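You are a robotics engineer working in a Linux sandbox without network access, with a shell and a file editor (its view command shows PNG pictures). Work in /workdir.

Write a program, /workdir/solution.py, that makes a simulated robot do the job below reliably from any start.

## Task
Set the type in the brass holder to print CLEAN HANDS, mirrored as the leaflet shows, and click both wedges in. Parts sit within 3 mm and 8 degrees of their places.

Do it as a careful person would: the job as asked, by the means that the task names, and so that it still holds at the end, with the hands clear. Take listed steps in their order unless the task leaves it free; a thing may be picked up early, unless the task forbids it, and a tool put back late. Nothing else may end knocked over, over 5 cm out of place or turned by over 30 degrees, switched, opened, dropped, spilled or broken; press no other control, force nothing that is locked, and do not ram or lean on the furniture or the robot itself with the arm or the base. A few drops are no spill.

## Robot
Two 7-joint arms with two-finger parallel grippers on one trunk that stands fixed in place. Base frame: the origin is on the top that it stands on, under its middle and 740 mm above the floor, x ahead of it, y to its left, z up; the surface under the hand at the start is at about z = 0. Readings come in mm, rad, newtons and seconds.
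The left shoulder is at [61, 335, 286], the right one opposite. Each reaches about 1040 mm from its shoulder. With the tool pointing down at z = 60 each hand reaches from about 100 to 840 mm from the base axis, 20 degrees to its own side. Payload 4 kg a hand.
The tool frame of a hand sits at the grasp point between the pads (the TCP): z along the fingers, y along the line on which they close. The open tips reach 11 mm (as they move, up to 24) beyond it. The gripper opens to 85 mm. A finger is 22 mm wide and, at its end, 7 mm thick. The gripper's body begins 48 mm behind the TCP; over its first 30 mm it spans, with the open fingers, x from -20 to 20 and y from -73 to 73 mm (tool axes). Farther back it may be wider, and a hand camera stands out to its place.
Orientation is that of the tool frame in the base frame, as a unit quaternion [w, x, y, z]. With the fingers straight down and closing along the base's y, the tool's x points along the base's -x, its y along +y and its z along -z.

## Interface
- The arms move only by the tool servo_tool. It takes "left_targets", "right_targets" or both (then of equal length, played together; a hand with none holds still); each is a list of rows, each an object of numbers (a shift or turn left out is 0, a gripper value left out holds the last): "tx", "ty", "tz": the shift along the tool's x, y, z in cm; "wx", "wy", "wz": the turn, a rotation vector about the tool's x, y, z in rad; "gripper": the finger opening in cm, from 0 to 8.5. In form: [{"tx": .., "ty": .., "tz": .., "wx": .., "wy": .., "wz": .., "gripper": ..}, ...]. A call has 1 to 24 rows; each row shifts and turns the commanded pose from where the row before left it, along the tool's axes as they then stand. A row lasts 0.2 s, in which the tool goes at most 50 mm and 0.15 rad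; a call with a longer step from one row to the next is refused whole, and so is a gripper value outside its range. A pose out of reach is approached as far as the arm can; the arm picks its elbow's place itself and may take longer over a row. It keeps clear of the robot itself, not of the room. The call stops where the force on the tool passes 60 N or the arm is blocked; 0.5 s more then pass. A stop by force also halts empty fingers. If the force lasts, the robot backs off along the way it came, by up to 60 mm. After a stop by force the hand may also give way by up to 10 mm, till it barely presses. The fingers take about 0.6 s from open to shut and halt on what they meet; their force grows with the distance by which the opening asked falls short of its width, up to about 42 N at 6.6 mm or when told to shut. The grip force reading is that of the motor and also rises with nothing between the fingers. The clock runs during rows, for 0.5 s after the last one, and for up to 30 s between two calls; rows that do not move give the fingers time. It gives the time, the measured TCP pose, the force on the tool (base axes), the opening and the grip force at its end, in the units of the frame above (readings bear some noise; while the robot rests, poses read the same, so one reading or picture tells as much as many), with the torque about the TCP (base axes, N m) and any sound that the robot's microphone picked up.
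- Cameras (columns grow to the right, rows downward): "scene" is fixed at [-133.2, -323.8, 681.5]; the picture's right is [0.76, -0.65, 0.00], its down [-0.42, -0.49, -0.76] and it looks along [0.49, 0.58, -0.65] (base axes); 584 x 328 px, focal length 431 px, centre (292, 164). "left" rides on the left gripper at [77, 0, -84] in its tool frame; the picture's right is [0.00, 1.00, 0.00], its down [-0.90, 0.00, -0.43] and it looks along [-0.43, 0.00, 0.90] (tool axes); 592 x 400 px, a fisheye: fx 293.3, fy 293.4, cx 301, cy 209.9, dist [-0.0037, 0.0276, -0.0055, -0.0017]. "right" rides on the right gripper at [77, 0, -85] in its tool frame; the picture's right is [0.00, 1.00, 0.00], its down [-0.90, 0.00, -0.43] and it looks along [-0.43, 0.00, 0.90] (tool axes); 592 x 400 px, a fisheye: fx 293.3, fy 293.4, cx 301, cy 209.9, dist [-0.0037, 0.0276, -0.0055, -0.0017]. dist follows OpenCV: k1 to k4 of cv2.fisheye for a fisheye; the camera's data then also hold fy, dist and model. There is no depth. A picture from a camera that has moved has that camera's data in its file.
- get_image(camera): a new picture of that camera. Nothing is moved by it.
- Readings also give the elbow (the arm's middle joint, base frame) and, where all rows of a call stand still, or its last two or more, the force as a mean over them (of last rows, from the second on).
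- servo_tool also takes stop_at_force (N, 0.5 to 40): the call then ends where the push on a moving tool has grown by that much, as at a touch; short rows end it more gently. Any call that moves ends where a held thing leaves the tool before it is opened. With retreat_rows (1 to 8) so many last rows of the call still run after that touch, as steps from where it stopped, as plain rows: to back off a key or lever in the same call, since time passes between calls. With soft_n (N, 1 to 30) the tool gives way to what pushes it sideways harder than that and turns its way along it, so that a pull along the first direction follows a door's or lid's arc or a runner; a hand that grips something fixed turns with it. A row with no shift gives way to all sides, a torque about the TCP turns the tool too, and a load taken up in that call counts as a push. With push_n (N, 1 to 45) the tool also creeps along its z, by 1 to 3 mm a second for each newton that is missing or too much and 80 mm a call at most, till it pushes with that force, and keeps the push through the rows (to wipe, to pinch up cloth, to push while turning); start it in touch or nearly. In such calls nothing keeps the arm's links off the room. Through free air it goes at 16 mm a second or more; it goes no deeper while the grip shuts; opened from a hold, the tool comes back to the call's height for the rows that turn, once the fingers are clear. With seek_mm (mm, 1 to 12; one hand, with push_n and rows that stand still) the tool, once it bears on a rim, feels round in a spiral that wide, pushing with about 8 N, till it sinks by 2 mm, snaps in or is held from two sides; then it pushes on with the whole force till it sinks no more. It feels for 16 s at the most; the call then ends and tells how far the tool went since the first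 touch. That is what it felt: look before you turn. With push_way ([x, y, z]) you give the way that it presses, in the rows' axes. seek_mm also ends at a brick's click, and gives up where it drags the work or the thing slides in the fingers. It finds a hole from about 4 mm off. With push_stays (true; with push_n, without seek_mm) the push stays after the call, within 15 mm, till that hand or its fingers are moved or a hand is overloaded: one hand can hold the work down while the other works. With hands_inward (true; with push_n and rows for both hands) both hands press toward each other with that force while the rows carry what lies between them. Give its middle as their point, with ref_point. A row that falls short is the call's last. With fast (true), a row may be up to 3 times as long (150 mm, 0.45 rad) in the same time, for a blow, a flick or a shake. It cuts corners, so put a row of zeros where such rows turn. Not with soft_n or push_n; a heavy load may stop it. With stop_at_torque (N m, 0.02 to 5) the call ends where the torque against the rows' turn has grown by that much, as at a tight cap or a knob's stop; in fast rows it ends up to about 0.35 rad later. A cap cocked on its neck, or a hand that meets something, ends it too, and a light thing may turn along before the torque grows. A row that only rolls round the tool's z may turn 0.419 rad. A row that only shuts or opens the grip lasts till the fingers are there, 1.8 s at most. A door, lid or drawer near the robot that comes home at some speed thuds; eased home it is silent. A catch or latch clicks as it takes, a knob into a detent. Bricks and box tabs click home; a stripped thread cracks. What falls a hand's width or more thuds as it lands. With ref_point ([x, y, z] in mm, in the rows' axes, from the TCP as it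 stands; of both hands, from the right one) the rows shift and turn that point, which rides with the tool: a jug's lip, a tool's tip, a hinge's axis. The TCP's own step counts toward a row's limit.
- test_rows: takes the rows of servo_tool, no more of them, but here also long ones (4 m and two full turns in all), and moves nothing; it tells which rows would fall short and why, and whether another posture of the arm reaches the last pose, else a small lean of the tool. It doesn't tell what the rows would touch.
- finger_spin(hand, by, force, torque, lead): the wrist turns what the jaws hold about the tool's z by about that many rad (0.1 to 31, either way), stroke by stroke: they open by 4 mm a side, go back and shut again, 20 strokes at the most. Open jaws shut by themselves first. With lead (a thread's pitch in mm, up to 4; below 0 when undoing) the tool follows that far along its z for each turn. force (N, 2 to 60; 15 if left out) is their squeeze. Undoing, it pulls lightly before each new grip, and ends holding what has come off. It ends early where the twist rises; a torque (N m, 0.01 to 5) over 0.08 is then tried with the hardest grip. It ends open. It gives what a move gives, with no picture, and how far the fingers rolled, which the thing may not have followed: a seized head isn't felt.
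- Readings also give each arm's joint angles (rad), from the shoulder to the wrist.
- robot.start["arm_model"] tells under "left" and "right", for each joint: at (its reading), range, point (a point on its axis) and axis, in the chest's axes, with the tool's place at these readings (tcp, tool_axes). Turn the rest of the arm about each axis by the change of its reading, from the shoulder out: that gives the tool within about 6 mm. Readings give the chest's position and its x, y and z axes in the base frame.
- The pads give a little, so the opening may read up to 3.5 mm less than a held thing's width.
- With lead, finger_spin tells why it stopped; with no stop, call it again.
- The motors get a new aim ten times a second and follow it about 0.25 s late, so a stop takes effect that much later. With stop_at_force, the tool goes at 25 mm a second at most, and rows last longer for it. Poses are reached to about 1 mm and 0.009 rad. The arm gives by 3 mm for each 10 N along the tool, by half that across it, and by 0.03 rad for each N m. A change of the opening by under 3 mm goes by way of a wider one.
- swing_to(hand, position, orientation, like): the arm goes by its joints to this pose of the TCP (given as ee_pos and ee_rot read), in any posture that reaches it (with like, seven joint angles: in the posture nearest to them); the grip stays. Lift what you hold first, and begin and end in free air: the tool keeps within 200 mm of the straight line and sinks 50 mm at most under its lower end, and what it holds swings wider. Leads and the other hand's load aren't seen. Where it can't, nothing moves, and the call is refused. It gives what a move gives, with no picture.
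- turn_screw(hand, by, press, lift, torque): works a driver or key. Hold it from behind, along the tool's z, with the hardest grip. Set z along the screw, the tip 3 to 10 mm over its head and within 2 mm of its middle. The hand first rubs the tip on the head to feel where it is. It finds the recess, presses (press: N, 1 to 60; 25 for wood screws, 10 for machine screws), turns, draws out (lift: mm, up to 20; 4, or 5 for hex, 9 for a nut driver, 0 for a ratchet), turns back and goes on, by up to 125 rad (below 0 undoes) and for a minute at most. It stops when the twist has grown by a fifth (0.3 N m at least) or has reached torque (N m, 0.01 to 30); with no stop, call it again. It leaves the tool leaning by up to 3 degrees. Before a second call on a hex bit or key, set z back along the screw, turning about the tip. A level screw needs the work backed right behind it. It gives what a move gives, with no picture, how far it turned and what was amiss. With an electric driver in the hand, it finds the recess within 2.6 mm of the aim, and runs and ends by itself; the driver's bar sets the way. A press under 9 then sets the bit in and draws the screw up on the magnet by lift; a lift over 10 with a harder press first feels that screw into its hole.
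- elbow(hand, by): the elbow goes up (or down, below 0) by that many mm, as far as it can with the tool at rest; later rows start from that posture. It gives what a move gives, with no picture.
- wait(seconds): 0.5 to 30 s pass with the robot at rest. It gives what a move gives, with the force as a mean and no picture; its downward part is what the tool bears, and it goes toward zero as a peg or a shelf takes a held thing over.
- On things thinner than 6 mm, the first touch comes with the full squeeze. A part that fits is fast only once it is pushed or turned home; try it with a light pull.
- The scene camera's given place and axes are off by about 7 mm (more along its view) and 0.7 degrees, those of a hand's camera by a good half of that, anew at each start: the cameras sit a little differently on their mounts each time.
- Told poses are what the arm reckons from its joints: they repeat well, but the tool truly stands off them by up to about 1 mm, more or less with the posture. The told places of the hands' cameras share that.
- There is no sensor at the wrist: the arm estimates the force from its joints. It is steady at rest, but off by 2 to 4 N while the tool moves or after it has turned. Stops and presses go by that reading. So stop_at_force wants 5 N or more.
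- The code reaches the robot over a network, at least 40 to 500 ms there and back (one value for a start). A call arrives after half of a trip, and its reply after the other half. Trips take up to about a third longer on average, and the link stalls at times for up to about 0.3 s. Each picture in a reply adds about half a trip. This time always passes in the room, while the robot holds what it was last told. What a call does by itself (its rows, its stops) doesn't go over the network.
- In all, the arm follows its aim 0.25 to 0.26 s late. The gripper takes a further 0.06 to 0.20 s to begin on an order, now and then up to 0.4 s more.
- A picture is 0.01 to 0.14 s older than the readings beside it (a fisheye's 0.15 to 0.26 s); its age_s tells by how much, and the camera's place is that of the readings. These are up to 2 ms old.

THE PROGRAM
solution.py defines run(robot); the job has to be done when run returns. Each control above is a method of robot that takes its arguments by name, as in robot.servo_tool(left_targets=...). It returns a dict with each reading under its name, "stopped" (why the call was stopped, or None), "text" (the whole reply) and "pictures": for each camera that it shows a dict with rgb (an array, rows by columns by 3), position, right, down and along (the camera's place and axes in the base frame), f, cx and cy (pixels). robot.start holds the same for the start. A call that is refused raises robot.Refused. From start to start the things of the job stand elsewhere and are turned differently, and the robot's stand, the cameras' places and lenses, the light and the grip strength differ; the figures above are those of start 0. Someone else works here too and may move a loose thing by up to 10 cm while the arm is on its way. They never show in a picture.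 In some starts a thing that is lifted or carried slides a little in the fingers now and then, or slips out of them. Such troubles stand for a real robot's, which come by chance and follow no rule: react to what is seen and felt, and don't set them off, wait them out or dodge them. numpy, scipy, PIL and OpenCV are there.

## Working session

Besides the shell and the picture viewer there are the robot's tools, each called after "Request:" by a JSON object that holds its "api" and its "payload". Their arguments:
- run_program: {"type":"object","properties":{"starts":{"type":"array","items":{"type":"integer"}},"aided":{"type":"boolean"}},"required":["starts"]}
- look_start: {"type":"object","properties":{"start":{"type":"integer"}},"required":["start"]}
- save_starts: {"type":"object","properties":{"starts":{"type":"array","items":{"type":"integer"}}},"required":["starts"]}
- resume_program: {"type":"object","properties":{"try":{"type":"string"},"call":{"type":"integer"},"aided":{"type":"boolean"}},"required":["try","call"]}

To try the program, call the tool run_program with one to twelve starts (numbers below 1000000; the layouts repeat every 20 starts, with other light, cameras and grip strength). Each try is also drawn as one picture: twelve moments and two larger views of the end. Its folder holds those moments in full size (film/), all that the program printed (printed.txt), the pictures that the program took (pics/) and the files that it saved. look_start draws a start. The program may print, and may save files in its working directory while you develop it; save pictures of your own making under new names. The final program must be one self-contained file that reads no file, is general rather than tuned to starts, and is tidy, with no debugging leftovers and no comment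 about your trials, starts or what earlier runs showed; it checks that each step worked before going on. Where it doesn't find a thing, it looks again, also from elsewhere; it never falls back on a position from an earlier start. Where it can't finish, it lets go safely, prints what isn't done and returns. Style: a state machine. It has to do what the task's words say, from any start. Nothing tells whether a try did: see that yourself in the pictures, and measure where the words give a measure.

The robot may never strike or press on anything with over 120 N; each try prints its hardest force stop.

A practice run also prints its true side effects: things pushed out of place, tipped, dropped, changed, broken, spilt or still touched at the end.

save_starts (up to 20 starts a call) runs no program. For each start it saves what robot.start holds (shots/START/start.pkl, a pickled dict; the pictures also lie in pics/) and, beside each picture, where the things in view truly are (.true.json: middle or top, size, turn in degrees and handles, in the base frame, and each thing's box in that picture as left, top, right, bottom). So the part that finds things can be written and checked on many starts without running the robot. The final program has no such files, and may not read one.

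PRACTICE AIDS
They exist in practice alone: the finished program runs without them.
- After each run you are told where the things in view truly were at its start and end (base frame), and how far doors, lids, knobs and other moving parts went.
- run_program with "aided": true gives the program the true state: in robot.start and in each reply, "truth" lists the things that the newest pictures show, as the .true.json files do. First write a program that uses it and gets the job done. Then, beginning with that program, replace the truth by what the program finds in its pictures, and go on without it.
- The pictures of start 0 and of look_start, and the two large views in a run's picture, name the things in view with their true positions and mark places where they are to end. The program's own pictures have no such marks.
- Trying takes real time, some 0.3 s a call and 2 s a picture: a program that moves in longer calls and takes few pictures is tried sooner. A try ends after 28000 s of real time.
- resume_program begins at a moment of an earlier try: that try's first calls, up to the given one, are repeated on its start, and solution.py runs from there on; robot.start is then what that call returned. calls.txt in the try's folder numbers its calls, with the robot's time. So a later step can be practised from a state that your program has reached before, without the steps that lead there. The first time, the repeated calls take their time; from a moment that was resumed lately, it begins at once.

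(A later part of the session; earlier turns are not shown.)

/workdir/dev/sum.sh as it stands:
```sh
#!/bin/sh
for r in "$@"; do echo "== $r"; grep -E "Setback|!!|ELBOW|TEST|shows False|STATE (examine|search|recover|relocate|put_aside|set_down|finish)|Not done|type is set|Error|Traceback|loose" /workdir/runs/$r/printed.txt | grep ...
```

Request:
{"api": "run_program", "payload": {"starts": [2,3,5,6,7,9], "aided": true}}

```text
start 2: the program ran to its end; ended at 594 s after 450 calls; force stops 0; side effects: none; picture: runs/017_start2/film.png
truly, at the start (base frame, mm): heart type block middle [462.0, -27.0, 18.0], turned -133.0 degrees; letter n type block middle [446.0, -78.0, 18.0], turned 157.0 degrees; letter a type block middle [425.0, 111.0, 18.0], turned 89.0 degrees; letter e type block middle [404.0, 356.0, 18.0], turned 53.0 degrees; letter l type block middle [396.0, 49.0, 18.0], turned -50.0 degrees; letter c type block middle [471.0, 315.0, 18.0], turned 51.0 degrees; letter s type block middle [457.0, -158.0, 18.0], turned -12.0 degrees; letter d type block middle [417.0, 10.0, 18.0], turned -23.0 degrees; letter n type block middle [437.0, 188.0, 18.0], turned -175.0 degrees; letter a type block middle [239.0, -182.0, 18.0], turned 69.0 degrees; letter h type block middle [208.0, 159.0, 18.0], turned -69.0 degrees; heart type block middle [206.0, 30.0, 18.0], turned 168.0 degrees; locking wedge middle [201.0, 124.0, 16.0], turned -131.0 degrees; locking wedge middle [357.0, -57.0, 16.0], turned -146.0 degrees; letter t type block middle [341.0, 214.0, 18.0], turned -90.0 degrees; stamp leaflet middle [650.0, 109.0, 133.0], turned -90.0 degrees
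truly, at the end (base frame, mm): heart type block middle [284.0, 51.0, 24.0], turned -90.0 degrees; letter n type block middle [284.0, 99.0, 24.0], turned 90.0 degrees; letter a type block middle [324.0, 99.0, 24.0], turned -90.0 degrees; letter e type block middle [324.0, 83.0, 24.0], turned -90.0 degrees; letter l type block middle [324.0, 67.0, 24.0], turned -90.0 degrees; letter c type block middle [324.0, 51.0, 24.0], turned -90.0 degrees; letter s type block middle [284.0, 131.0, 24.0], turned -90.0 degrees; letter d type block middle [284.0, 115.0, 24.0], turned -90.0 degrees; letter n type block middle [324.0, 115.0, 24.0], turned 90.0 degrees; letter a type block middle [284.0, 83.0, 24.0], turned -90.0 degrees; letter h type block middle [284.0, 67.0, 24.0], turned 90.0 degrees; heart type block middle [324.0, 131.0, 24.0], turned -90.0 degrees; locking wedge middle [284.0, 36.0, 22.0], turned 90.0 degrees; locking wedge middle [324.0, 36.0, 22.0], turned -90.0 degrees; letter t type block middle [341.0, 214.0, 18.0], turned -90.0 degrees; green work mat middle [359.0, 84.0, 3.0], turned -90.0 degrees
mv r 564.4 [324.5  31.7  62.1] e [ 0.2 -0.1 -0.4] [ 0.2  0.2 -0. ] F [-2.  1. -0.] w 0.0 j [ 75  40  32 106 -31  43  64] [  38. -144.] el [139 -67 605]
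    mv r 569.2 [324.5  31.7  62.1] e [ 0.1 -0.2 -0.5] [0.2 0.2 0.1] F [-1.  1. -0.] w 0.0 j [ 75  41  33 106 -32  43  65] [  38. -143.] el [136 -64 603]
    mv r 570.1 [324.5  31.7  70.9] e [ 0.5 -0.3  0.5] [-0.1 -0.2 -0. ] F [0. 0. 1.] w 0.0
Setback: a wedge did not click
STATE recover call 430 t 570 14 ('wedge', [202.0, 122.0, 16.0])
    mv r 572.8 [325.   31.4  71.1] e [0. 0. 0.] [-0. -0.  0.] F [-0.  0. -0.] w 0.0
    mat [358.5  85.    6.    0.    0.   90. ] [399. 170.] holder [304.7  87.7  22.4  -0.   -0.  -90.2] [array([-4.1,  4.7, -9.5, -0.2,  0.2, -0.1]), array([ 1.5, -2.6, 12.6,  0.3, -0.3,  0. ])]
    loose [('Y', [398, -48, 18], 0.92), ('T', [341, 213, 18], 0.92)] hints []
STATE choose call 432 t 573 14 ('wedge', [202.0, 122.0, 16.0])
STATE lock call 432 t 573 14 ('wedge', [202.0, 122.0, 16.0])
    mv r 574.1 [284.5  31.8  70.9] e [0.2 0.5 0.4] [-0.  -0.2 -0. ] F [-0. -2. -4.] w 0.0
    pic 69 right lock
    mv r 576.1 [284.7  26.8  62. ] e [0.1 0.  0.1] [-0.1  0.1 -0.5] F [2. 0. 2.] w 0.0
    !! right 579.6 heard: snap
    mv r 579.6 [284.7  26.8  62. ] e [-0.5  0.2  0.3] [ 0. -0.  0.] F [-0.  1.  2.] w 0.0 j [ 80  38  32 111 -31  40  61] [  35. -148.] el [112 -74 615]
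    mv r 580.5 [284.7  26.8  70.9] e [0.8 0.2 0.2] [-0.1 -0.1  0.2] F [-0.  1.  4.] w 0.0
STATE choose call 438 t 580 14 ('wedge', [202.0, 122.0, 16.0])
STATE inspect call 438 t 580 14 ('wedge', [202.0, 122.0, 16.0])
    mv r 582.1 [305.   27.6 100. ] e [-0.  -0.6 -0.4] [-0.2  0.2 -0.2] F [0. 1. 3.] w 85.1
    pic 70 right inspect
    mv r 585.5 [347.3  69.9 100. ] e [-0.3  0.1 -0.5] [-0.1  0.2 -0. ] F [2. 0. 6.] w 85.1 j [ 64  38  16  94 -13  49 116] [ 49. -75.] el [179 -97 615]
    mv r 587.3 [360.   82.6 100. ] e [ 0.6 -0.1  0. ] [ 0.3  0.  -0.1] F [2. 1. 6.] w 85.1 j [ 60  40  11  91  -9  50 134] [ 50. -54.] el [198 -99 609]
    pic 71 right inspect
STATE choose call 446 t 587 14 ('wedge', [202.0, 122.0, 16.0])
STATE finish call 446 t 587 14 ('wedge', [202.0, 122.0, 16.0])
    mv r 591.9 [ 375.5 -288.7  223.1] e [-1.1  0.2  1.2] [ 0.  -0.1  0.3] F [1. 1. 3.] w 85.1 j [ 38   7  35 116  -5  58 115] [ 57. -72.] el [ 109 -300  703]
    mv r 594.1 [ 380. -400.  260.] e [0.5 0.2 0.9] [-0.2 -0.  -0. ] F [1. 2. 4.] w 85.1 j [ 27   6  43 110  -5  65 109] [ 65. -78.] el [ 109 -314  703]
The type is set and both wedges have clicked in.

start 3: the program ran to its end; ended at 634 s after 458 calls; force stops 0; side effects: none; picture: runs/017_start3/film.png
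truly, at the start (base frame, mm): heart type block middle [234.0, -226.0, 18.0], turned 136.0 degrees; letter n type block middle [438.0, -222.0, 18.0], turned 18.0 degrees; letter a type block middle [456.0, 172.0, 18.0], turned 64.0 degrees; letter e type block middle [199.0, 134.0, 18.0], turned -150.0 degrees; letter l type block middle [492.0, 160.0, 18.0], turned 117.0 degrees; letter c type block middle [209.0, -4.0, 18.0], turned -76.0 degrees; letter s type block middle [369.0, -226.0, 18.0], turned 90.0 degrees; letter d type block middle [427.0, -19.0, 18.0], turned -85.0 degrees; letter n type block middle [472.0, 93.0, 18.0], turned 26.0 degrees; letter a type block middle [351.0, -94.0, 18.0], turned -99.0 degrees; letter h type block middle [235.0, 121.0, 18.0], turned -3.0 degrees; heart type block middle [416.0, 128.0, 18.0], turned -37.0 degrees; locking wedge middle [474.0, 258.0, 16.0], turned 29.0 degrees; locking wedge middle [261.0, 273.0, 16.0], turned 83.0 degrees; letter y type block middle [398.0, -96.0, 18.0], turned -87.0 degrees; stamp leaflet middle [639.0, 34.0, 133.0], turned -90.0 degrees
truly, at the end (base frame, mm): heart type block middle [284.0, 1.0, 24.0], turned -90.0 degrees; letter n type block middle [284.0, 49.0, 24.0], turned 90.0 degrees; letter a type block middle [324.0, 49.0, 24.0], turned -90.0 degrees; letter e type block middle [324.0, 33.0, 24.0], turned -90.0 degrees; letter l type block middle [324.0, 17.0, 24.0], turned -90.0 degrees; letter c type block middle [324.0, 1.0, 24.0], turned -90.0 degrees; letter s type block middle [284.0, 81.0, 24.0], turned 90.0 degrees; letter d type block middle [284.0, 65.0, 24.0], turned -90.0 degrees; letter n type block middle [324.0, 65.0, 24.0], turned 90.0 degrees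; letter a type block middle [284.0, 33.0, 24.0], turned -90.0 degrees; letter h type block middle [284.0, 17.0, 24.0], turned -90.0 degrees; heart type block middle [324.0, 81.0, 24.0], turned -90.0 degrees; locking wedge middle [284.0, -14.0, 22.0], turned -90.0 degrees; locking wedge middle [324.0, -14.0, 22.0], turned 90.0 degrees; letter t type block middle [341.0, 164.0, 18.0], turned -90.0 degrees; letter y type block middle [398.0, -96.0, 18.0], turned -87.0 degrees
 0.   0.8 -0.2] match 0.84 holder [302.8  35.2  23.2   0.    0.  -89.6]
      truth wedge [284.0, -13.0, 59.0] -90.0 2 est-true [-0.7  0.5 -0.5]
STATE insert call 432 t 599 13 ('wedge', [473.0, 258.0, 16.0])
    mv l 600.9 [283.3 -19.9  78.3] e [ 0.4 -0.   0.3] [ 0.  -0.2 -0.4] F [-0.  1. -2.] w 17.9
    mv l 602.7 [283.3 -19.9  62.3] e [0.2 0.2 0.2] [ 0.  -0.2 -0.4] F [-1.  0. -0.] w 17.9
    mv l 605.2 [283.3 -19.9  51.3] e [0.5 0.4 0.5] [0.  0.3 0.2] F [1. 1. 1.] w 17.9
    mv l 607.8 [283.6 -19.7  71.1] e [-0.2  0.4 -0.1] [-0.1  0.1  0.1] F [ 0.  1. -2.] w 25.9
STATE verify call 437 t 608 13 ('wedge', [473.0, 258.0, 16.0])
    mv l 609.3 [283.3   5.5  79.4] e [ 0.1 -0.   0.6] [-0.1  0.1  0. ] F [2. 0. 1.] w 30.7
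    pic 69 left verify
    shows True wedge True wedge 0.89 [   0.1    0.1    0.    -0.    -0.  -179.9]
STATE lock call 440 t 609 14 ('wedge', [473.0, 258.0, 16.0])
    mv l 611.5 [282.8 -20.9  70.9] e [-0.3 -0.4 -0.5] [ 0.4 -0.2  0. ] F [3. 0. 1.] w 0.0
    pic 70 left lock
    mv l 613.5 [283.1 -20.8  61.9] e [ 0.7 -0.1 -0.7] [ 0.3 -0.2  0.1] F [ 0. -1.  1.] w 0.0
    !! left 617.2 heard: snap
    mv l 617.2 [283.1 -20.8  61.9] e [-0.3  0.4  0.5] [-0.2 -0.  -0.1] F [-0.  1. -1.] w 0.0 j [ 30  42 -40 110  40  42  -4] [  34. -213.] el [304 194 601]
    mv l 618.2 [283.1 -20.8  70.9] e [ 0.4  0.3 -0.1] [-0.2 -0.  -0.2] F [-1.  1. -2.] w 0.0
STATE choose call 446 t 618 14 ('wedge', [473.0, 258.0, 16.0])
STATE inspect call 446 t 618 14 ('wedge', [473.0, 258.0, 16.0])
    mv l 620.2 [303.   90.3 100. ] e [-0.8  0.1 -0.8] [-0.   0.2  0.1] F [-2.  2. -1.] w 85.1 j [ 10  32 -47 122  37  41   8] [  33. -225.] el [279 298 644]
    pic 71 left inspect
    mv l 623.9 [260.5  48.   99.8] e [ 0.1 -0.5  0.7] [ 0.  -0.   0.2] F [-0.  1.  0.] w 85.1 j [ 35  27 -26 121  20  36 -54] [  34. -146.] el [217 229 663]
    mv l 625.8 [248.   35.3 100. ] e [ 0.7  0.2 -0.2] [ 0.   0.1 -0.1] F [0. 0. 1.] w 85.1 j [ 41  26 -21 121  16  36 -73] [  34. -123.] el [203 214 664]
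    pic 72 left inspect
STATE choose call 454 t 626 14 ('wedge', [473.0, 258.0, 16.0])
STATE finish call 454 t 626 14 ('wedge', [473.0, 258.0, 16.0])
    mv l 631.3 [349.7 315.9 223. ] e [-0.7 -0.6  0.1] [-0.  -0.2 -0.1] F [-3. -1. -0.] w 85.1 j [  4   4   1 120   0  56 -72] [  56. -107.] el [ 86 334 706]
    mv l 633.4 [380. 400. 260.] e [-0.4  0.5  0.8] [0.  0.  0.2] F [-2. -0. -2.] w 85.1 j [ -4   6   9 110  -1  65 -76] [  65. -102.] el [102 339 704]
The type is set and both wedges have clicked in.

start 5: the program ran to its end; ended at 652 s after 477 calls; force stops 0; side effects: none; picture: runs/017_start5/film.png
truly, at the start (base frame, mm): heart type block middle [387.0, -78.0, 18.0], turned 137.0 degrees; letter n type block middle [384.0, 103.0, 18.0], turned -149.0 degrees; letter a type block middle [459.0, 46.0, 18.0], turned -61.0 degrees; letter e type block middle [450.0, 221.0, 18.0], turned -85.0 degrees; letter l type block middle [412.0, 41.0, 18.0], turned 60.0 degrees; letter c type block middle [421.0, 432.0, 18.0], turned 120.0 degrees; letter s type block middle [263.0, -20.0, 18.0], turned 137.0 degrees; letter d type block middle [479.0, 141.0, 18.0], turned -175.0 degrees; letter n type block middle [486.0, -10.0, 18.0], turned -14.0 degrees; letter a type block middle [300.0, -196.0, 18.0], turned -101.0 degrees; letter h type block middle [373.0, 175.0, 18.0], turned 65.0 degrees; heart type block middle [197.0, 102.0, 18.0], turned -157.0 degrees; locking wedge middle [377.0, -168.0, 16.0], turned -166.0 degrees; locking wedge middle [222.0, -108.0, 16.0], turned 53.0 degrees; letter t type block middle [341.0, 264.0, 18.0], turned -90.0 degrees; green work mat middle [359.0, 134.0, 3.0], turned -90.0 degrees
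truly, at the end (base frame, mm): heart type block middle [284.0, 100.0, 24.0], turned -90.0 degrees; letter n type block middle [324.0, 165.0, 24.0], turned -90.0 degrees; letter a type block middle [324.0, 149.0, 24.0], turned -90.0 degrees; letter e type block middle [324.0, 133.0, 24.0], turned -90.0 degrees; letter l type block middle [324.0, 117.0, 24.0], turned -90.0 degrees; letter c type block middle [324.0, 101.0, 24.0], turned -90.0 degrees; letter s type block middle [284.0, 181.0, 24.0], turned 90.0 degrees; letter d type block middle [284.0, 165.0, 24.0], turned -90.0 degrees; letter n type block middle [284.0, 149.0, 24.0], turned 90.0 degrees; letter a type block middle [284.0, 133.0, 24.0], turned -90.0 degrees; letter h type block middle [284.0, 117.0, 24.0], turned 90.0 degrees; heart type block middle [324.0, 181.0, 24.0], turned -90.0 degrees; locking wedge middle [284.0, 86.0, 22.0], turned -90.0 degrees; locking wedge middle [324.0, 86.0, 22.0], turned 90.0 degrees; letter t type block middle [341.0, 264.0, 18.0], turned -90.0 degrees; green work mat middle [359.0, 134.0, 3.0], turned -90.0 degrees
 e [-0.2  0.5  0.7] [-0.2  0.   0. ] F [ 0.  0. -3.] w 0.0 j [  55   31   17  122  -17   30 -115] [ 28. -47.] el [188 155 647]
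    mv l 626.1 [324.1  80.5  62.6] e [-0.4 -0.9 -1.5] [ 0.  -0.   0.1] F [ 1.  2. -1.] w 0.0 j [  55   31   16  122  -17   30 -116] [ 28. -47.] el [189 153 645]
    mv l 627.1 [324.1  80.5  70.9] e [ 0.6 -0.3  0.4] [-0.  -0.2  0.1] F [ 1.  1. -0.] w 0.0
Setback: a wedge did not click
STATE recover call 457 t 627 14 ('wedge', [377.0, -167.0, 16.0])
    mv l 629.9 [324.8  80.5  71. ] e [0. 0. 0.] [0. 0. 0.] F [ 0. -0.  0.] w 0.0
    mat [358.5 136.    6.    0.    0.   90. ] [399. 169.] holder [304.5 136.6  23.   -0.   -0.  -90.4] [array([ 0.1,  0.3,  0.4,  0.1, -0.2,  0. ]), array([-0.7,  5.2, -1.9,  0.1,  0.3,  0.6])]
    loose [('Y', [398, 4, 18], 0.93), ('T', [341, 265, 18], 0.92)] hints []
STATE choose call 459 t 630 14 ('wedge', [377.0, -167.0, 16.0])
STATE lock call 459 t 630 14 ('wedge', [377.0, -167.0, 16.0])
    mv l 631.4 [284.1  80.7  70.9] e [0.4 0.5 0.5] [ 0.  -0.  -0.2] F [-1.  0.  1.] w 0.0
    pic 73 left lock
    mv l 633.4 [284.5  77.5  62.4] e [ 0.  -0.5 -0.4] [0.1 0.1 0.2] F [-1. -2. -1.] w 0.0
    !! left 636.9 heard: snap
    mv l 636.9 [284.5  77.5  62.4] e [-0.1 -0.1 -0.1] [0.1 0.1 0.1] F [1. 2. 0.] w 0.0 j [  61   29   17  126  -18   27 -120] [ 26. -42.] el [166 153 653]
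    mv l 637.9 [284.5  77.5  70.9] e [-0.7  0.4  0.5] [ 0.1  0.1 -0.4] F [-0. -0. -2.] w 0.0
STATE choose call 465 t 638 14 ('wedge', [377.0, -167.0, 16.0])
STATE inspect call 465 t 638 14 ('wedge', [377.0, -167.0, 16.0])
    mv l 639.4 [304.7  78.4 100. ] e [0.3 0.  0.1] [-0.2 -0.1 -0.2] F [ 0.  1. -3.] w 84.8
    pic 74 left inspect
    mv l 643.0 [262.5 120.7 100. ] e [ 0.2 -0.3 -0.5] [ 0.1 -0.3 -0.1] F [-1. -1. -2.] w 84.8 j [ 47  19   1 132   0  29 -66] [  29. -113.] el [158 234 684]
    mv l 644.9 [249.7 133.4 100. ] e [ 0.1 -0.3  0.6] [0.1 0.3 0.2] F [ 0.  1. -3.] w 84.8 j [ 42  18  -5 134   3  29 -49] [  29. -134.] el [159 249 687]
    pic 75 left inspect
STATE choose call 473 t 645 14 ('wedge', [377.0, -167.0, 16.0])
STATE finish call 473 t 645 14 ('wedge', [377.0, -167.0, 16.0])
    mv l 649.8 [350.  338.4 223.2] e [-0.8  1.2  0.5] [-0.5 -0.3  0. ] F [ 0. -1. -1.] w 84.8 j [ 16   3  19 120  -2  56 -68] [  57. -111.] el [ 86 329 706]
    mv l 651.7 [380. 400. 260.] e [ 0.4 -1.3  0. ] [ 0.2  0.1 -0.3] F [-0.  0. -1.] w 84.8 j [ 10   6  25 110  -3  65 -74] [  65. -102.] el [106 328 704]
The type is set and both wedges have clicked in.

start 6: the program ran to its end; ended at 720 s after 533 calls; force stops 0; side effects: none; picture: runs/017_start6/film.png
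truly, at the start (base frame, mm): heart type block middle [222.0, 51.0, 18.0], turned -141.0 degrees; letter n type block middle [496.0, -166.0, 18.0], turned -91.0 degrees; letter a type block middle [339.0, 316.0, 18.0], turned 162.0 degrees; letter e type block middle [477.0, 85.0, 18.0], turned 158.0 degrees; letter l type block middle [238.0, 102.0, 18.0], turned 130.0 degrees; letter c type block middle [368.0, -59.0, 18.0], turned -50.0 degrees; letter s type block middle [474.0, 31.0, 18.0], turned 159.0 degrees; letter d type block middle [391.0, 36.0, 18.0], turned -90.0 degrees; letter n type block middle [466.0, -77.0, 18.0], turned 142.0 degrees; letter a type block middle [413.0, 170.0, 18.0], turned -160.0 degrees; letter h type block middle [364.0, -218.0, 18.0], turned 81.0 degrees; heart type block middle [227.0, -27.0, 18.0], turned 64.0 degrees; locking wedge middle [458.0, -118.0, 16.0], turned 102.0 degrees; locking wedge middle [398.0, 285.0, 16.0], turned 88.0 degrees; letter y type block middle [398.0, -96.0, 18.0], turned -87.0 degrees; letter t type block middle [341.0, 164.0, 18.0], turned -90.0 degrees
truly, at the end (base frame, mm): heart type block middle [324.0, 81.0, 24.0], turned -90.0 degrees; letter n type block middle [284.0, 49.0, 24.0], turned -90.0 degrees; letter a type block middle [284.0, 33.0, 24.0], turned -90.0 degrees; letter e type block middle [324.0, 33.0, 24.0], turned -90.0 degrees; letter l type block middle [324.0, 17.0, 24.0], turned -90.0 degrees; letter c type block middle [324.0, 1.0, 24.0], turned -90.0 degrees; letter s type block middle [284.0, 81.0, 24.0], turned 90.0 degrees; letter d type block middle [284.0, 65.0, 24.0], turned -90.0 degrees; letter n type block middle [324.0, 65.0, 24.0], turned -90.0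 degrees; letter a type block middle [324.0, 49.0, 24.0], turned -90.0 degrees; letter h type block middle [284.0, 17.0, 24.0], turned 90.0 degrees; heart type block middle [284.0, 1.0, 24.0], turned -90.0 degrees; locking wedge middle [324.0, -14.0, 22.0], turned 89.0 degrees; locking wedge middle [284.0, -14.0, 22.0], turned 89.0 degrees; letter t type block middle [341.0, 164.0, 18.0], turned -90.0 degrees; letter y type block middle [398.0, -96.0, 18.0], turned -87.0 degrees
] [  31. -271.] el [350 300 589]
    mv l 682.7 [330.1  12.3 109.6] e [0.8 0.6 0.5] [-0.1  0.3  0.3] F [-2.  3.  2.] w 85.2 j [ 14  50 -73 116  72  68  88] [  31. -310.] el [374 262 558]
    pic 84 left inspect
STATE choose call 507 t 683 13 ('wedge', [399.0, 284.0, 16.0])
STATE choose call 507 t 683 14 ('wedge', [399.0, 284.0, 16.0])
STATE lock call 507 t 683 14 ('wedge', [399.0, 284.0, 16.0])
    mv l 687.9 [319.7   4.3 100.8] e [-0.5 -0.2 -0.7] [-0.  -0.3 -0.2] F [0. 0. 1.] w 0.0 j [ 18  45 -62 115  64  58  23] [  31. -244.] el [342 245 586]
    mv l 691.0 [308.5  -4.3  91.5] e [-0.1  0.2  0.2] [0.1 0.2 0.1] F [ 0. -1. -0.] w 0.0 j [ 25  40 -49 113  52  48 -38] [  33. -179.] el [306 224 611]
    mv l 694.1 [297.3 -13.   82.1] e [ 0.1 -0.3  0.6] [ 0.1  0.1 -0.1] F [ 3.  0. -2.] w 0.0 j [ 35  36 -33 111  36  41 -95] [  34. -113.] el [266 194 627]
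    mv l 697.5 [286.1 -21.6  72.8] e [-0.1 -0.  -0.4] [ 0.  -0.3  0.4] F [1. 1. 1.] w 0.0 j [  47   35  -15  110   16   36 -148] [ 35. -45.] el [226 160 633]
    mv l 699.3 [283.9 -23.3  70.9] e [0.1 0.5 0.1] [ 0.   0.2 -0. ] F [0. 0. 1.] w 0.0
    pic 85 left lock
    mv l 701.1 [284.4 -22.   63.2] e [-0.2  0.2 -0.4] [ 0.   0.2 -0.4] F [-0. -1.  1.] w 0.0
    !! left 704.7 heard: snap
    mv l 704.7 [284.4 -22.   63.2] e [ 0.3  0.3 -0.2] [-0.1  0.1  0.1] F [ 1. -0. -1.] w 0.0 j [  50   35  -11  111   11   35 -157] [ 34. -33.] el [222 149 629]
    mv l 705.8 [284.4 -22.   70.9] e [-0.1 -0.5 -0.2] [0.  0.2 0.1] F [ 1. -1. -1.] w 0.0
STATE choose call 521 t 706 14 ('wedge', [399.0, 284.0, 16.0])
STATE inspect call 521 t 706 14 ('wedge', [399.0, 284.0, 16.0])
    mv l 707.4 [304.5 -21.  100. ] e [ 0.2 -0.   0.3] [-0.2 -0.1 -0.3] F [ 0. -1. -2.] w 85.2
    pic 86 left inspect
    mv l 711.1 [258.7  24.8 100. ] e [-1.   0.3 -0.5] [ 0.1 -0.3  0. ] F [ 2. -1. -1.] w 85.2 j [ 32  30 -34 118  27  39 -99] [  35. -107.] el [239 224 652]
    mv l 712.8 [249.5  34.  100. ] e [ 0.8 -0.4  1. ] [ 0.   0.1 -0.1] F [ 1. -1.  0.] w 85.2
    pic 87 left inspect
STATE choose call 529 t 713 14 ('wedge', [399.0, 284.0, 16.0])
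STATE finish call 529 t 713 14 ('wedge', [399.0, 284.0, 16.0])
    mv l 717.9 [350.  315.5 223.2] e [ 1.1 -0.2  0.7] [-0.   0.2  0.1] F [1. 1. 1.] w 85.2 j [-17   5 -21 119   2  57 -75] [  57. -107.] el [ 91 345 705]
    mv l 719.9 [380. 400. 260.] e [-0.2  0.3  0. ] [0.1 0.1 0.1] F [ 0.  1. -1.] w 85.2 j [-24   6 -13 109   2  65 -80] [  65. -102.] el [100 354 704]
The type is set and both wedges have clicked in.

start 7: the program ran to its end; ended at 1644 s after 1407 calls; force stops 0; side effects: none; picture: runs/017_start7/film.png
truly, at the start (base frame, mm): heart type block middle [373.0, -147.0, 18.0], turned 70.0 degrees; letter n type block middle [196.0, -182.0, 18.0], turned -132.0 degrees; letter a type block middle [147.0, 183.0, 18.0], turned -31.0 degrees; letter e type block middle [372.0, 8.0, 18.0], turned -151.0 degrees; letter l type block middle [175.0, 292.0, 18.0], turned -76.0 degrees; letter c type block middle [386.0, 342.0, 18.0], turned -93.0 degrees; letter s type block middle [202.0, -109.0, 18.0], turned 140.0 degrees; letter d type block middle [316.0, 140.0, 18.0], turned -15.0 degrees; letter n type block middle [194.0, -58.0, 18.0], turned 157.0 degrees; letter a type block middle [315.0, -186.0, 18.0], turned -127.0 degrees; letter h type block middle [377.0, -196.0, 18.0], turned 85.0 degrees; heart type block middle [172.0, 78.0, 18.0], turned 100.0 degrees; locking wedge middle [410.0, 94.0, 16.0], turned -31.0 degrees; locking wedge middle [185.0, 177.0, 16.0], turned -118.0 degrees; stamp leaflet middle [598.0, 88.0, 133.0], turned -90.0 degrees; letter y type block middle [348.0, -46.0, 18.0], turned -87.0 degrees
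truly, at the end (base frame, mm): heart type block middle [373.0, -147.0, 18.0], turned 70.0 degrees; letter n type block middle [196.0, -182.0, 18.0], turned -132.0 degrees; letter a type block middle [274.0, 99.0, 24.0], turned -90.0 degrees; letter e type block middle [274.0, 83.0, 24.0], turned -90.0 degrees; letter l type block middle [274.0, 67.0, 24.0], turned -90.0 degrees; letter c type block middle [274.0, 51.0, 24.0], turned -90.0 degrees; letter s type block middle [209.0, -116.0, 18.0], turned 140.0 degrees; letter d type block middle [316.0, 140.0, 18.0], turned -15.0 degrees; letter n type block middle [274.0, 115.0, 24.0], turned 90.0 degrees; letter a type block middle [315.0, -186.0, 18.0], turned -127.0 degrees; letter h type block middle [377.0, -196.0, 18.0], turned 85.0 degrees; heart type block middle [274.0, 131.0, 24.0], turned -90.0 degrees; locking wedge middle [410.0, 94.0, 16.0], turned -31.0 degrees; locking wedge middle [274.0, 36.0, 22.0], turned -90.0 degrees; letter t type block middle [291.0, 214.0, 18.0], turned -90.0 degrees; green work mat middle [309.0, 84.0, 3.0], turned -90.0 degrees
3.] w 30.7 j [ 43  65 -75 101  78  83 100] [  40. -319.] el [343  77 468]
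    pic 164 left examine
    mv l 1613.7 [ 207.3 -114.4   75.2] e [0.8 0.2 0.2] [ 0.   0.1 -0. ] F [-1. -3. -2.] w 30.7 j [ 37  63 -73 101  70  75  46] [  39. -273.] el [362 114 484]
    mv l 1616.4 [ 214.  -106.3   75. ] e [-0.4 -0.2 -0.5] [-0.   0.   0.1] F [-1.  0. -2.] w 30.7 j [ 33  59 -68 100  61  67  -1] [  41. -229.] el [366 141 504]
    pic 165 left examine
    mv l 1619.6 [ 202.5 -109.4   74.9] e [ 0.1  0.2 -0. ] [ 0.1 -0.  -0. ] F [ 2. -1. -1.] w 30.7 j [ 40  50 -54 100  49  56 -69] [  41. -153.] el [311 129 557]
    mv l 1620.9 [ 200.3 -110.    75. ] e [-0.3 -0.3  0.2] [-0.4 -0.  -0. ] F [ 2. -2. -1.] w 30.7
    pic 166 left examine
    part S [ 208.4 -114.4   18.     0.     0.   -39.9] 0.93
      truth S [209.0, -115.0, 18.0] 140.0 0 est-true [-0.6  0.6  0. ]
STATE grasp call 1389 t 1621 7 ('S', [208.0, -114.0, 18.0])
    mv l 1624.2 [ 207.7 -114.    71.3] e [ 0.3 -0.4 -0. ] [0.  0.  0.2] F [ 1. -0. -3.] w 30.7 j [  52   43  -31   99   29   46 -140] [ 41. -65.] el [241 112 597]
    mv l 1625.3 [ 208.4 -114.4   70.9] e [ 0.2  0.4 -0.4] [ 0.1  0.  -0.4] F [-0. -1. -1.] w 30.7
    mv l 1626.4 [ 208.4 -114.4   57. ] e [-0.8  0.  -0.8] [ 0.1  0.  -0. ] F [0. 1. 0.] w 30.7
    mv l 1627.8 [ 208.4 -114.4   41. ] e [0.2 0.4 0. ] [ 0.1  0.  -0. ] F [ 2. -2.  1.] w 30.7
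    mv l 1631.3 [ 208.5 -114.2   82.2] e [0.6 0.4 0.7] [ 0.1  0.  -0. ] F [-2. -2. -0.] w 16.1
STATE set_down call 1397 t 1631 7 ('S', [208.0, -114.0, 18.0])
    mv l 1632.6 [ 209.1 -114.8   82.2] e [-0.   0.1 -0.4] [0.1 0.  0.1] F [-1. -2. -1.] w 16.1
    mv l 1634.6 [ 209.1 -114.8   51.2] e [ 0.2 -0.4 -0.1] [-0.4 -0.3  0.2] F [2. 1. 2.] w 16.1
    mv l 1636.9 [ 209.1 -114.8   40.2] e [ 0.4 -0.8  0.6] [-0.1 -0.   0.1] F [-1. -2.  0.] w 16.1
    mv l 1639.3 [ 209.3 -115.2   71. ] e [-0.   0.   0.3] [-0.1 -0.2  0. ] F [-0. -0. -4.] w 28.8
STATE choose call 1403 t 1639 7 ('S', [208.0, -114.0, 18.0])
STATE finish call 1403 t 1639 7 ('S', [208.0, -114.0, 18.0])
    mv l 1642.3 [331.2 252.8 206. ] e [-0.1  0.2 -0.5] [ 0.2  0.  -0.2] F [ 0. -3. -2.] w 28.8 j [-14   6 -32 122   4  53 -95] [ 53. -90.] el [ 98 346 705]
    mv l 1644.1 [380. 400. 260.] e [ 0.4  0.1 -0.5] [-0.1  0.1 -0.1] F [-2. -2. -1.] w 28.8 j [-29   7 -18 109   2  65 -80] [  65. -103.] el [100 358 704]
Not done: S in row 2
Not done: D in row 2
Not done: N in row 2
Not done: A in row 2
Not done: H in row 2
Not done: heart in row 2
Not done: wedge in row 2

start 9: the program ran to its end; ended at 873 s after 591 calls; force stops 0; side effects: none; picture: runs/017_start9/film.png
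truly, at the start (base frame, mm): heart type block middle [479.0, -67.0, 18.0], turned 8.0 degrees; letter n type block middle [171.0, 39.0, 8.0], turned 13.0 degrees; letter a type block middle [301.0, 182.0, 18.0], turned 66.0 degrees; letter e type block middle [193.0, -13.0, 18.0], turned -57.0 degrees; letter l type block middle [407.0, 277.0, 18.0], turned -171.0 degrees; letter c type block middle [195.0, 211.0, 18.0], turned 14.0 degrees; letter s type block middle [288.0, 120.0, 18.0], turned 126.0 degrees; letter d type block middle [337.0, -143.0, 18.0], turned -178.0 degrees; letter n type block middle [443.0, 36.0, 18.0], turned -74.0 degrees; letter a type block middle [472.0, -167.0, 18.0], turned -39.0 degrees; letter h type block middle [203.0, -254.0, 18.0], turned 27.0 degrees; heart type block middle [173.0, -125.0, 8.0], turned -141.0 degrees; locking wedge middle [349.0, 275.0, 16.0], turned 155.0 degrees; locking wedge middle [380.0, 218.0, 16.0], turned -17.0 degrees; letter y type block middle [398.0, -146.0, 18.0], turned -87.0 degrees; green work mat middle [359.0, -16.0, 3.0], turned -90.0 degrees
truly, at the end (base frame, mm): heart type block middle [324.0, 31.0, 24.0], turned -90.0 degrees; letter n type block middle [284.0, -1.0, 24.0], turned -90.0 degrees; letter a type block middle [324.0, -1.0, 24.0], turned -90.0 degrees; letter e type block middle [324.0, -17.0, 24.0], turned -90.0 degrees; letter l type block middle [324.0, -33.0, 24.0], turned -90.0 degrees; letter c type block middle [324.0, -50.0, 24.0], turned -90.0 degrees; letter s type block middle [284.0, 31.0, 24.0], turned 90.0 degrees; letter d type block middle [284.0, 15.0, 24.0], turned -90.0 degrees; letter n type block middle [324.0, 15.0, 24.0], turned -90.0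 degrees; letter a type block middle [284.0, -17.0, 24.0], turned -90.0 degrees; letter h type block middle [284.0, -33.0, 24.0], turned 90.0 degrees; heart type block middle [284.0, -50.0, 24.0], turned -89.0 degrees; locking wedge middle [284.0, -64.0, 22.0], turned 90.0 degrees; locking wedge middle [324.0, -64.0, 22.0], turned -90.0 degrees; letter y type block middle [398.0, -146.0, 18.0], turned -87.0 degrees; letter t type block middle [341.0, 114.0, 18.0], turned -90.0 degrees
] el [315 178 584]
    pic 86 left bring
    held d [ 0.29 -0.    0.19] [-0.1  0.4  0. ] match 0.82 holder [304.7 -16.   22.1   0.    0.  -89.9]
      truth wedge [283.0, -65.0, 60.0] 90.0 4 est-true [ 0.2 -0.2 -1. ]
STATE insert call 565 t 836 13 ('wedge', [348.0, 274.0, 16.0])
    mv l 838.0 [284.8 -70.2  78.1] e [ 0.2  1.2 -0.6] [-0.3  0.1 -0.1] F [1. 0. 2.] w 18.5
    mv l 839.8 [284.8 -70.2  62.1] e [-0.2 -0.2 -0.1] [-0.3  0.1 -0.1] F [-0. -2. -0.] w 18.5
    mv l 842.4 [284.8 -70.2  51.1] e [ 0.3 -0.2 -0.7] [0.2 0.1 0.3] F [1. 0. 1.] w 18.5
    mv l 845.5 [285.  -70.3  71. ] e [-0.1  0.3  0.2] [0.1 0.  0.1] F [-0.  2.  1.] w 26.0
STATE verify call 570 t 846 13 ('wedge', [348.0, 274.0, 16.0])
    mv l 847.2 [284.8 -45.2  79.4] e [ 0.7 -0.   0.5] [0.1 0.  0.1] F [2. 2. 2.] w 30.8
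    pic 87 left verify
    shows True wedge True wedge 0.88 [  -0.3   -0.2    0.    -0.    -0.  -179.4]
STATE lock call 573 t 847 14 ('wedge', [348.0, 274.0, 16.0])
    mv l 849.8 [284.4 -72.   70.9] e [-1.   0.4 -0.3] [ 0.2  0.  -0.3] F [-1.  2.  3.] w 0.0
    pic 88 left lock
    mv l 852.0 [284.3 -72.2  62.2] e [-0.3 -0.1 -0.4] [ 0.1 -0.1 -0.1] F [1. 1. 0.] w 0.0
    !! left 855.8 heard: snap
    mv l 855.8 [284.3 -72.2  62.2] e [ 0.3 -0.   0.5] [ 0.1 -0.1 -0.1] F [-0. -2. -1.] w 0.0 j [ 33  48 -44 101  43  50  -8] [  39. -209.] el [321 167 573]
    mv l 856.9 [284.3 -72.2  70.9] e [-0.4 -0.2 -0.5] [-0.3  0.  -0.1] F [ 0. -0.  2.] w 0.0
STATE choose call 579 t 857 14 ('wedge', [348.0, 274.0, 16.0])
STATE inspect call 579 t 857 14 ('wedge', [348.0, 274.0, 16.0])
    mv l 859.1 [304.3  38.8 100. ] e [-1.1  1.1 -0.5] [-0.2 -0.   0.3] F [1. 1. 1.] w 84.8 j [ 16  37 -49 115  39  46   1] [  37. -220.] el [301 269 625]
    pic 89 left inspect
    mv l 863.1 [258.3  -6.9  99.9] e [ 0.7 -0.2 -0.5] [0.  0.  0.1] F [ 1. -0. -1.] w 84.8 j [ 39  32 -29 113  23  41 -67] [  38. -136.] el [235 198 645]
    mv l 865.0 [249.3 -16.2 100. ] e [ 0.3 -1.1 -0.1] [0.1 0.1 0. ] F [ 2.  2. -3.] w 84.8
    pic 90 left inspect
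STATE choose call 587 t 865 14 ('wedge', [348.0, 274.0, 16.0])
STATE finish call 587 t 865 14 ('wedge', [348.0, 274.0, 16.0])
    mv l 870.3 [349.9 303.8 223.1] e [0.8 0.9 0.1] [ 0.  -0.3 -0.2] F [-1.  1. -1.] w 84.8 j [  2   4  -3 120   0  56 -74] [  56. -106.] el [ 89 335 706]
    mv l 872.5 [380. 400. 260.] e [-0.1 -0.6 -0.8] [-0.2  0.2  0.1] F [-0.  0.  1.] w 84.8 j [ -7   6   6 110  -1  65 -77] [  65. -102.] el [104 341 704]
The type is set and both wedges have clicked in.
```

```bash
cd /workdir && W=200 sh dev/sum.sh 017_start2 017_start3 017_start5 017_start6 017_start9 | grep -v loose; echo; W=160 sh dev/sum.sh 017_start7 | grep -v loose | head -30
```

```text
== 017_start2
Setback: a wedge did not click
STATE recover call 430 t 570 14 ('wedge', [202.0, 122.0, 16.0])
STATE finish call 446 t 587 14 ('wedge', [202.0, 122.0, 16.0])
The type is set and both wedges have clicked in.
2
== 017_start3
STATE examine call 118 t 164 2 ('A', [457.0, 173.0, 18.0])
STATE set_down call 149 t 209 2 ('A', [455.0, 171.0, 18.0])
    !! left 260.8 left hand out of reach, approached as far as the arm can: row 1
    ELBOW left [237. 418. 658.] [170. 321. 692.] [-0.6 -0.1 -0.3]
STATE finish call 454 t 626 14 ('wedge', [473.0, 258.0, 16.0])
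The type is set and both wedges have clicked in.
2
== 017_start5
    !! left 279.6 stopped in row 8 (left hand): the held thing left the tool; the commanded pose is now the measured one
Setback: the part slipped out
STATE recover call 204 t 280 5 ('C', [421.0, 433.0, 18.0])
    !! left 299.1 left hand out of reach, approached as far as the arm can: row 1
    ELBOW left [254. 521. 607.] [196. 366. 682.] [-0.4  0.1  0. ]
Setback: a wedge did not click
STATE recover call 457 t 627 14 ('wedge', [377.0, -167.0, 16.0])
STATE finish call 473 t 645 14 ('wedge', [377.0, -167.0, 16.0])
The type is set and both wedges have clicked in.
2
== 017_start6
STATE examine call 141 t 195 3 (None, [477.0, 86.0, 22.0])
Setback: the part slipped out
STATE recover call 186 t 257 4 ('L', [238.0, 101.0, 18.0])
    !! left 259.4 stopped in row 1 (left hand): the held thing left the tool; the commanded pose is now the measured one
Setback: stopped in row 1 (left hand): the held thing left the tool; the commanded pose is now the measured one
STATE recover call 188 t 259 4 ('L', [238.0, 101.0, 18.0])
STATE examine call 315 t 427 9 ('N', [498.0, -165.0, 18.0])
    !! left 433.5 left hand out of reach, approached as far as the arm can: row 1
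    ELBOW left [191. 404. 679.] [160. 354. 694.] [-0.2 -0.5 -0.3]
STATE set_down call 347 t 472 9 ('N', [496.0, -165.0, 18.0])
STATE examine call 397 t 540 11 (None, [365.0, -216.0, 18.0])
    shows False wedge False None 0.0 [ 0. -0.  0.  0.  0. -0.]
Setback: the part does not show in its seat
STATE recover call 484 t 654 13 ('wedge', [399.0, 284.0, 16.0])
STATE finish call 529 t 713 14 ('wedge', [399.0, 284.0, 16.0])
The type is set and both wedges have clicked in.
2
== 017_start9
STATE examine call 307 t 448 9 (None, [171.0, 39.0, 8.0])
STATE set_down call 328 t 484 9 (None, [171.0, 39.0, 8.0])
STATE examine call 334 t 494 9 (None, [238.0, 104.0, 14.0])
STATE set_down call 357 t 529 9 (None, [238.0, 104.0, 14.0])
STATE examine call 365 t 542 9 (None, [238.0, 104.0, 18.0])
STATE examine call 449 t 664 12 (None, [173.0, -126.0, 8.0])
STATE set_down call 472 t 698 12 (None, [173.0, -126.0, 8.0])
STATE examine call 478 t 708 12 (None, [238.0, -136.0, 14.0])
STATE set_down call 501 t 742 12 (None, [238.0, -136.0, 14.0])
STATE examine call 509 t 757 12 (None, [238.0, -136.0, 18.0])
STATE finish call 587 t 865 14 ('wedge', [348.0, 274.0, 16.0])
The type is set and both wedges have clicked in.
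2

== 017_start7
STATE examine call 172 t 212 4 ('L', [174.0, 292.0, 18.0])
STATE set_down call 195 t 238 4 ('L', [175.0, 292.0, 18.0])
STATE examine call 283 t 340 7 ('S', [201.0, -109.0, 18.0])
STATE set_down call 308 t 369 7 ('S', [202.0, -108.0, 18.0])
STATE examine call 314 t 377 7 ('S', [209.0, -115.0, 18.0])
STATE set_down call 337 t 404 7 ('S', [209.0, -115.0, 18.0])
STATE examine call 343 t 412 7 ('S', [209.0, -115.0, 18.0])
STATE set_down call 366 t 438 7 ('S', [209.0, -115.0, 18.0])
STATE examine call 372 t 447 7 ('S', [209.0, -115.0, 18.0])
STATE set_down call 391 t 467 7 ('S', [208.0, -116.0, 18.0])
STATE examine call 397 t 475 7 ('S', [209.0, -115.0, 18.0])
STATE set_down call 420 t 502 7 ('S', [208.0, -114.0, 18.0])
STATE examine call 426 t 511 7 ('S', [209.0, -115.0, 18.0])
STATE set_down call 449 t 538 7 ('S', [209.0, -115.0, 18.0])
STATE examine call 455 t 546 7 ('S', [209.0, -115.0, 18.0])
STATE set_down call 478 t 573 7 ('S', [209.0, -115.0, 18.0])
STATE examine call 484 t 581 7 ('S', [209.0, -115.0, 18.0])
STATE set_down call 507 t 608 7 ('S', [209.0, -114.0, 18.0])
STATE examine call 513 t 616 7 ('S', [209.0, -115.0, 18.0])
STATE set_down call 536 t 640 7 ('S', [208.0, -114.0, 18.0])
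STATE examine call 542 t 648 7 ('S', [209.0, -115.0, 18.0])
STATE set_down call 561 t 667 7 ('S', [208.0, -115.0, 18.0])
STATE examine call 567 t 675 7 ('S', [209.0, -115.0, 18.0])
STATE set_down call 590 t 702 7 ('S', [209.0, -114.0, 18.0])
STATE examine call 596 t 710 7 ('S', [209.0, -115.0, 18.0])
STATE set_down call 619 t 734 7 ('S', [208.0, -114.0, 18.0])
STATE examine call 625 t 742 7 ('S', [209.0, -115.0, 18.0])
STATE set_down call 648 t 767 7 ('S', [208.0, -114.0, 18.0])
STATE examine call 654 t 775 7 ('S', [209.0, -115.0, 18.0])
```

```bash
cd /workdir && for r in 017_start2 017_start5; do echo == $r; grep -n -B32 -m1 "did not click" runs/$r/printed.txt | cut -c1-150 | head -26; done
```

```text
== 017_start2
431-    mv r 517.3 [206.1 127.   42.4] e [-0.  -0.   0.4] [-0.   0.1  0.3] F [0. 1. 0.] w 30.8
432-    mv r 521.2 [206.1 127.   86.3] e [-0.3  0.3  0.6] [-0.   0.1  0.1] F [ 0. -0. -2.] w 17.9
433-STATE bring call 401 t 521 13 ('wedge', [202.0, 122.0, 16.0])
434-    mv r 524.3 [246.5  75.4  86.5] e [-0.2  0.1  0.4] [ 0.2  0.3 -0.2] F [-0.  2. -4.] w 17.9 j [ 76  35  17 105 -15  43 104] [ 41. -89.] el [123 
435-    mv r 527.3 [283.1  28.8  86.3] e [ 0.7 -0.2  0.2] [-0.3  0.   0.2] F [-2.  0. -8.] w 17.9 j [ 82  36  35 109 -28  44  59] [  39. -148.] el [10
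436-    pic 65 right bring
437-    held d [-1.65  0.36 -0.21] [0.1 0.6 0.2] match 0.79 holder [304.7  82.6  22.5  -0.   -0.  -90.4]
438-      truth wedge [283.0, 35.0, 59.0] 90.0 3 est-true [ 1.2 -1.8  0.4]
439-STATE insert call 406 t 527 13 ('wedge', [202.0, 122.0, 16.0])
440-    mv r 529.0 [284.   30.3  78.6] e [-0.4  0.6  0.4] [ 0.4 -0.  -0.2] F [-3.  1. -7.] w 17.9
441-    mv r 530.7 [284.   30.3  62.6] e [ 0.1  0.3 -0. ] [ 0.4 -0.  -0.3] F [2. 1. 1.] w 17.9
442-    mv r 533.0 [284.   30.3  51.6] e [ 0.2 -0.5 -0.5] [-0.3 -0.2  0.2] F [ 2. -1.  1.] w 17.9
443-    mv r 535.3 [284.1  30.1  71.1] e [-0.4 -0.4  0.1] [-0.2 -0.1  0.2] F [-1.  0. -2.] w 26.0
444-STATE verify call 411 t 535 13 ('wedge', [202.0, 122.0, 16.0])
445-    mv r 536.7 [283.9   4.9  79.6] e [-0.7  0.3  0.4] [ 0.  0. -0.] F [-1. -0. -2.] w 30.8
446-    pic 66 right verify
447-    shows True wedge True wedge 0.77 [  1.4  -0.2   0.    0.    0.  179.8]
448-STATE lock call 414 t 537 14 ('wedge', [202.0, 122.0, 16.0])
449-    mv r 538.6 [284.6  26.8  70.9] e [ 0.3  0.1 -0.2] [ 0. -0. -0.] F [-1. -0.  0.] w 0.0
450-    pic 67 right lock
451-    mv r 540.4 [284.4  32.6  62.4] e [ 0.3  0.3 -0.2] [ 0.  -0.  -0.1] F [ 0. -0.  1.] w 0.0
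452-    mv r 544.0 [284.4  32.6  62.4] e [-0.1  0.  -0.2] [ 0.  -0.  -0.1] F [-0.  0.  0.] w 0.0 j [ 81  39  33 110 -32  41  61] [  35. -149.] el [109
453-    mv r 547.9 [284.4  32.6  62.4] e [0.2 0.4 0.5] [ 0.  -0.  -0.1] F [-2.  1.  0.] w 0.0 j [ 81  39  33 110 -31  41  61] [  36. -149.] el [110 -7
454-    mv r 552.9 [284.4  32.6  62.4] e [ 0.3  0.3 -1.6] [ 0.  -0.  -0.1] F [-0. -1. -0.] w 0.0 j [ 80  39  32 110 -31  40  61] [  35. -149.] el [112
455-    mv r 553.8 [284.4  32.6  70.9] e [ 0.1 -0.1  0.5] [ 0.  -0.   0.5] F [-0. -1. -2.] w 0.0
456-    mv r 555.2 [324.4  32.3  70.9] e [ 0.1 -0.6  0.4] [-0.2  0.  -0. ] F [ 0. -1. -0.] w 0.0
== 017_start5
460-    mv l 573.2 [ 371.  -168.2   42.4] e [0.1 0.  0.3] [-0.2  0.6 -0.1] F [-3.  0.  2.] w 30.8
461-    mv l 577.2 [ 371.  -168.2   85.7] e [0.4 0.4 0.6] [-0.2  0.1 -0. ] F [ 2.  1. -0.] w 18.0
462-STATE bring call 428 t 577 13 ('wedge', [377.0, -167.0, 16.0])
463-    mv l 580.3 [292.1  58.   85.7] e [-0.6  0.1  0.6] [ 0.1 -0.1  0.3] F [ 1.  0. -0.] w 18.0 j [  61   27   16  122  -13   33 -119] [ 32. -47.] e
464-    mv l 581.8 [284.1  80.6  85.6] e [-0.1  0.1 -0.2] [ 0.2 -0.  -0.1] F [ 1.  1. -0.] w 18.0
465-    pic 69 left bring
466-    held d [-0.46 -0.04  0.23] [-0.1  3.1  0.1] match 0.82 holder [304.4 136.1  23.4  -0.   -0.  -90.3]
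467-      truth wedge [284.0, 87.0, 59.0] -90.0 1 est-true [-0.  -0.4 -0.5]
468-STATE insert call 433 t 582 13 ('wedge', [377.0, -167.0, 16.0])
469-    mv l 583.7 [284.2  83.8  79.5] e [-0.1 -0.1  0.3] [-0.1 -0.2 -0.2] F [ 3.  0. -2.] w 18.0
470-    mv l 585.5 [284.2  83.8  63.5] e [ 0.3 -0.5  0.2] [-0.1 -0.2 -0.2] F [-2.  0.  4.] w 18.0
471-    mv l 587.9 [284.2  83.8  52.5] e [ 0.1 -0.2  0.1] [-0.1 -0.2  0. ] F [ 0. -1. -2.] w 18.0
472-    mv l 590.4 [284.3  83.7  71.5] e [0.3 0.2 0.3] [ 0.1  0.2 -0.2] F [-0. -0. -2.] w 26.0
473-STATE verify call 438 t 590 13 ('wedge', [377.0, -167.0, 16.0])
474-    mv l 591.9 [284.3  58.8  81. ] e [ 0.2  0.1 -0.3] [ 0.1  0.2 -0.1] F [ 1. -0.  0.] w 30.8
475-    pic 70 left verify
476-    shows True wedge True wedge 0.71 [ 1.2 -0.   0.   0.   0.  -2.5]
477-STATE lock call 441 t 592 14 ('wedge', [377.0, -167.0, 16.0])
478-    mv l 594.5 [284.2  79.6  70.9] e [-0.3  0.3  0.5] [0.  0.2 0.3] F [ 0. -0. -1.] w 0.0
479-    pic 71 left lock
480-    mv l 596.5 [284.3  85.   62.1] e [-0.1  0.4  0. ] [0.  0.2 0.3] F [ 1.  0. -2.] w 0.0
481-    mv l 600.1 [284.3  85.   62.1] e [ 0.1 -0.4 -0.2] [-0.1  0.1 -0.1] F [ 1. -2. -2.] w 0.0 j [  59   29   16  127  -17   26 -119] [ 25. -43.] el
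482-    mv l 604.1 [284.3  85.   62.1] e [-0.5  1.  -0.3] [-0.1 -0.1 -0.1] F [ 2.  1. -1.] w 0.0 j [  59   28   16  127  -17   26 -119] [ 25. -43.] el
483-    mv l 608.9 [284.3  85.   62.1] e [ 1.  -0.6 -0.4] [-0.  -0.2  0.4] F [ 1. -2. -0.] w 0.0 j [  60   29   16  127  -18   26 -119] [ 25. -42.] el
484-    mv l 609.9 [284.3  85.   70.9] e [-0.1  0.7  0.4] [-0.  -0.2 -0.1] F [-0. -2. -0.] w 0.0
485-    mv l 611.4 [324.3  84.7  70.9] e [ 0.1  0.1 -0.5] [ 0.3  0.2 -0.1] F [1. 0. 0.] w 0.0
```

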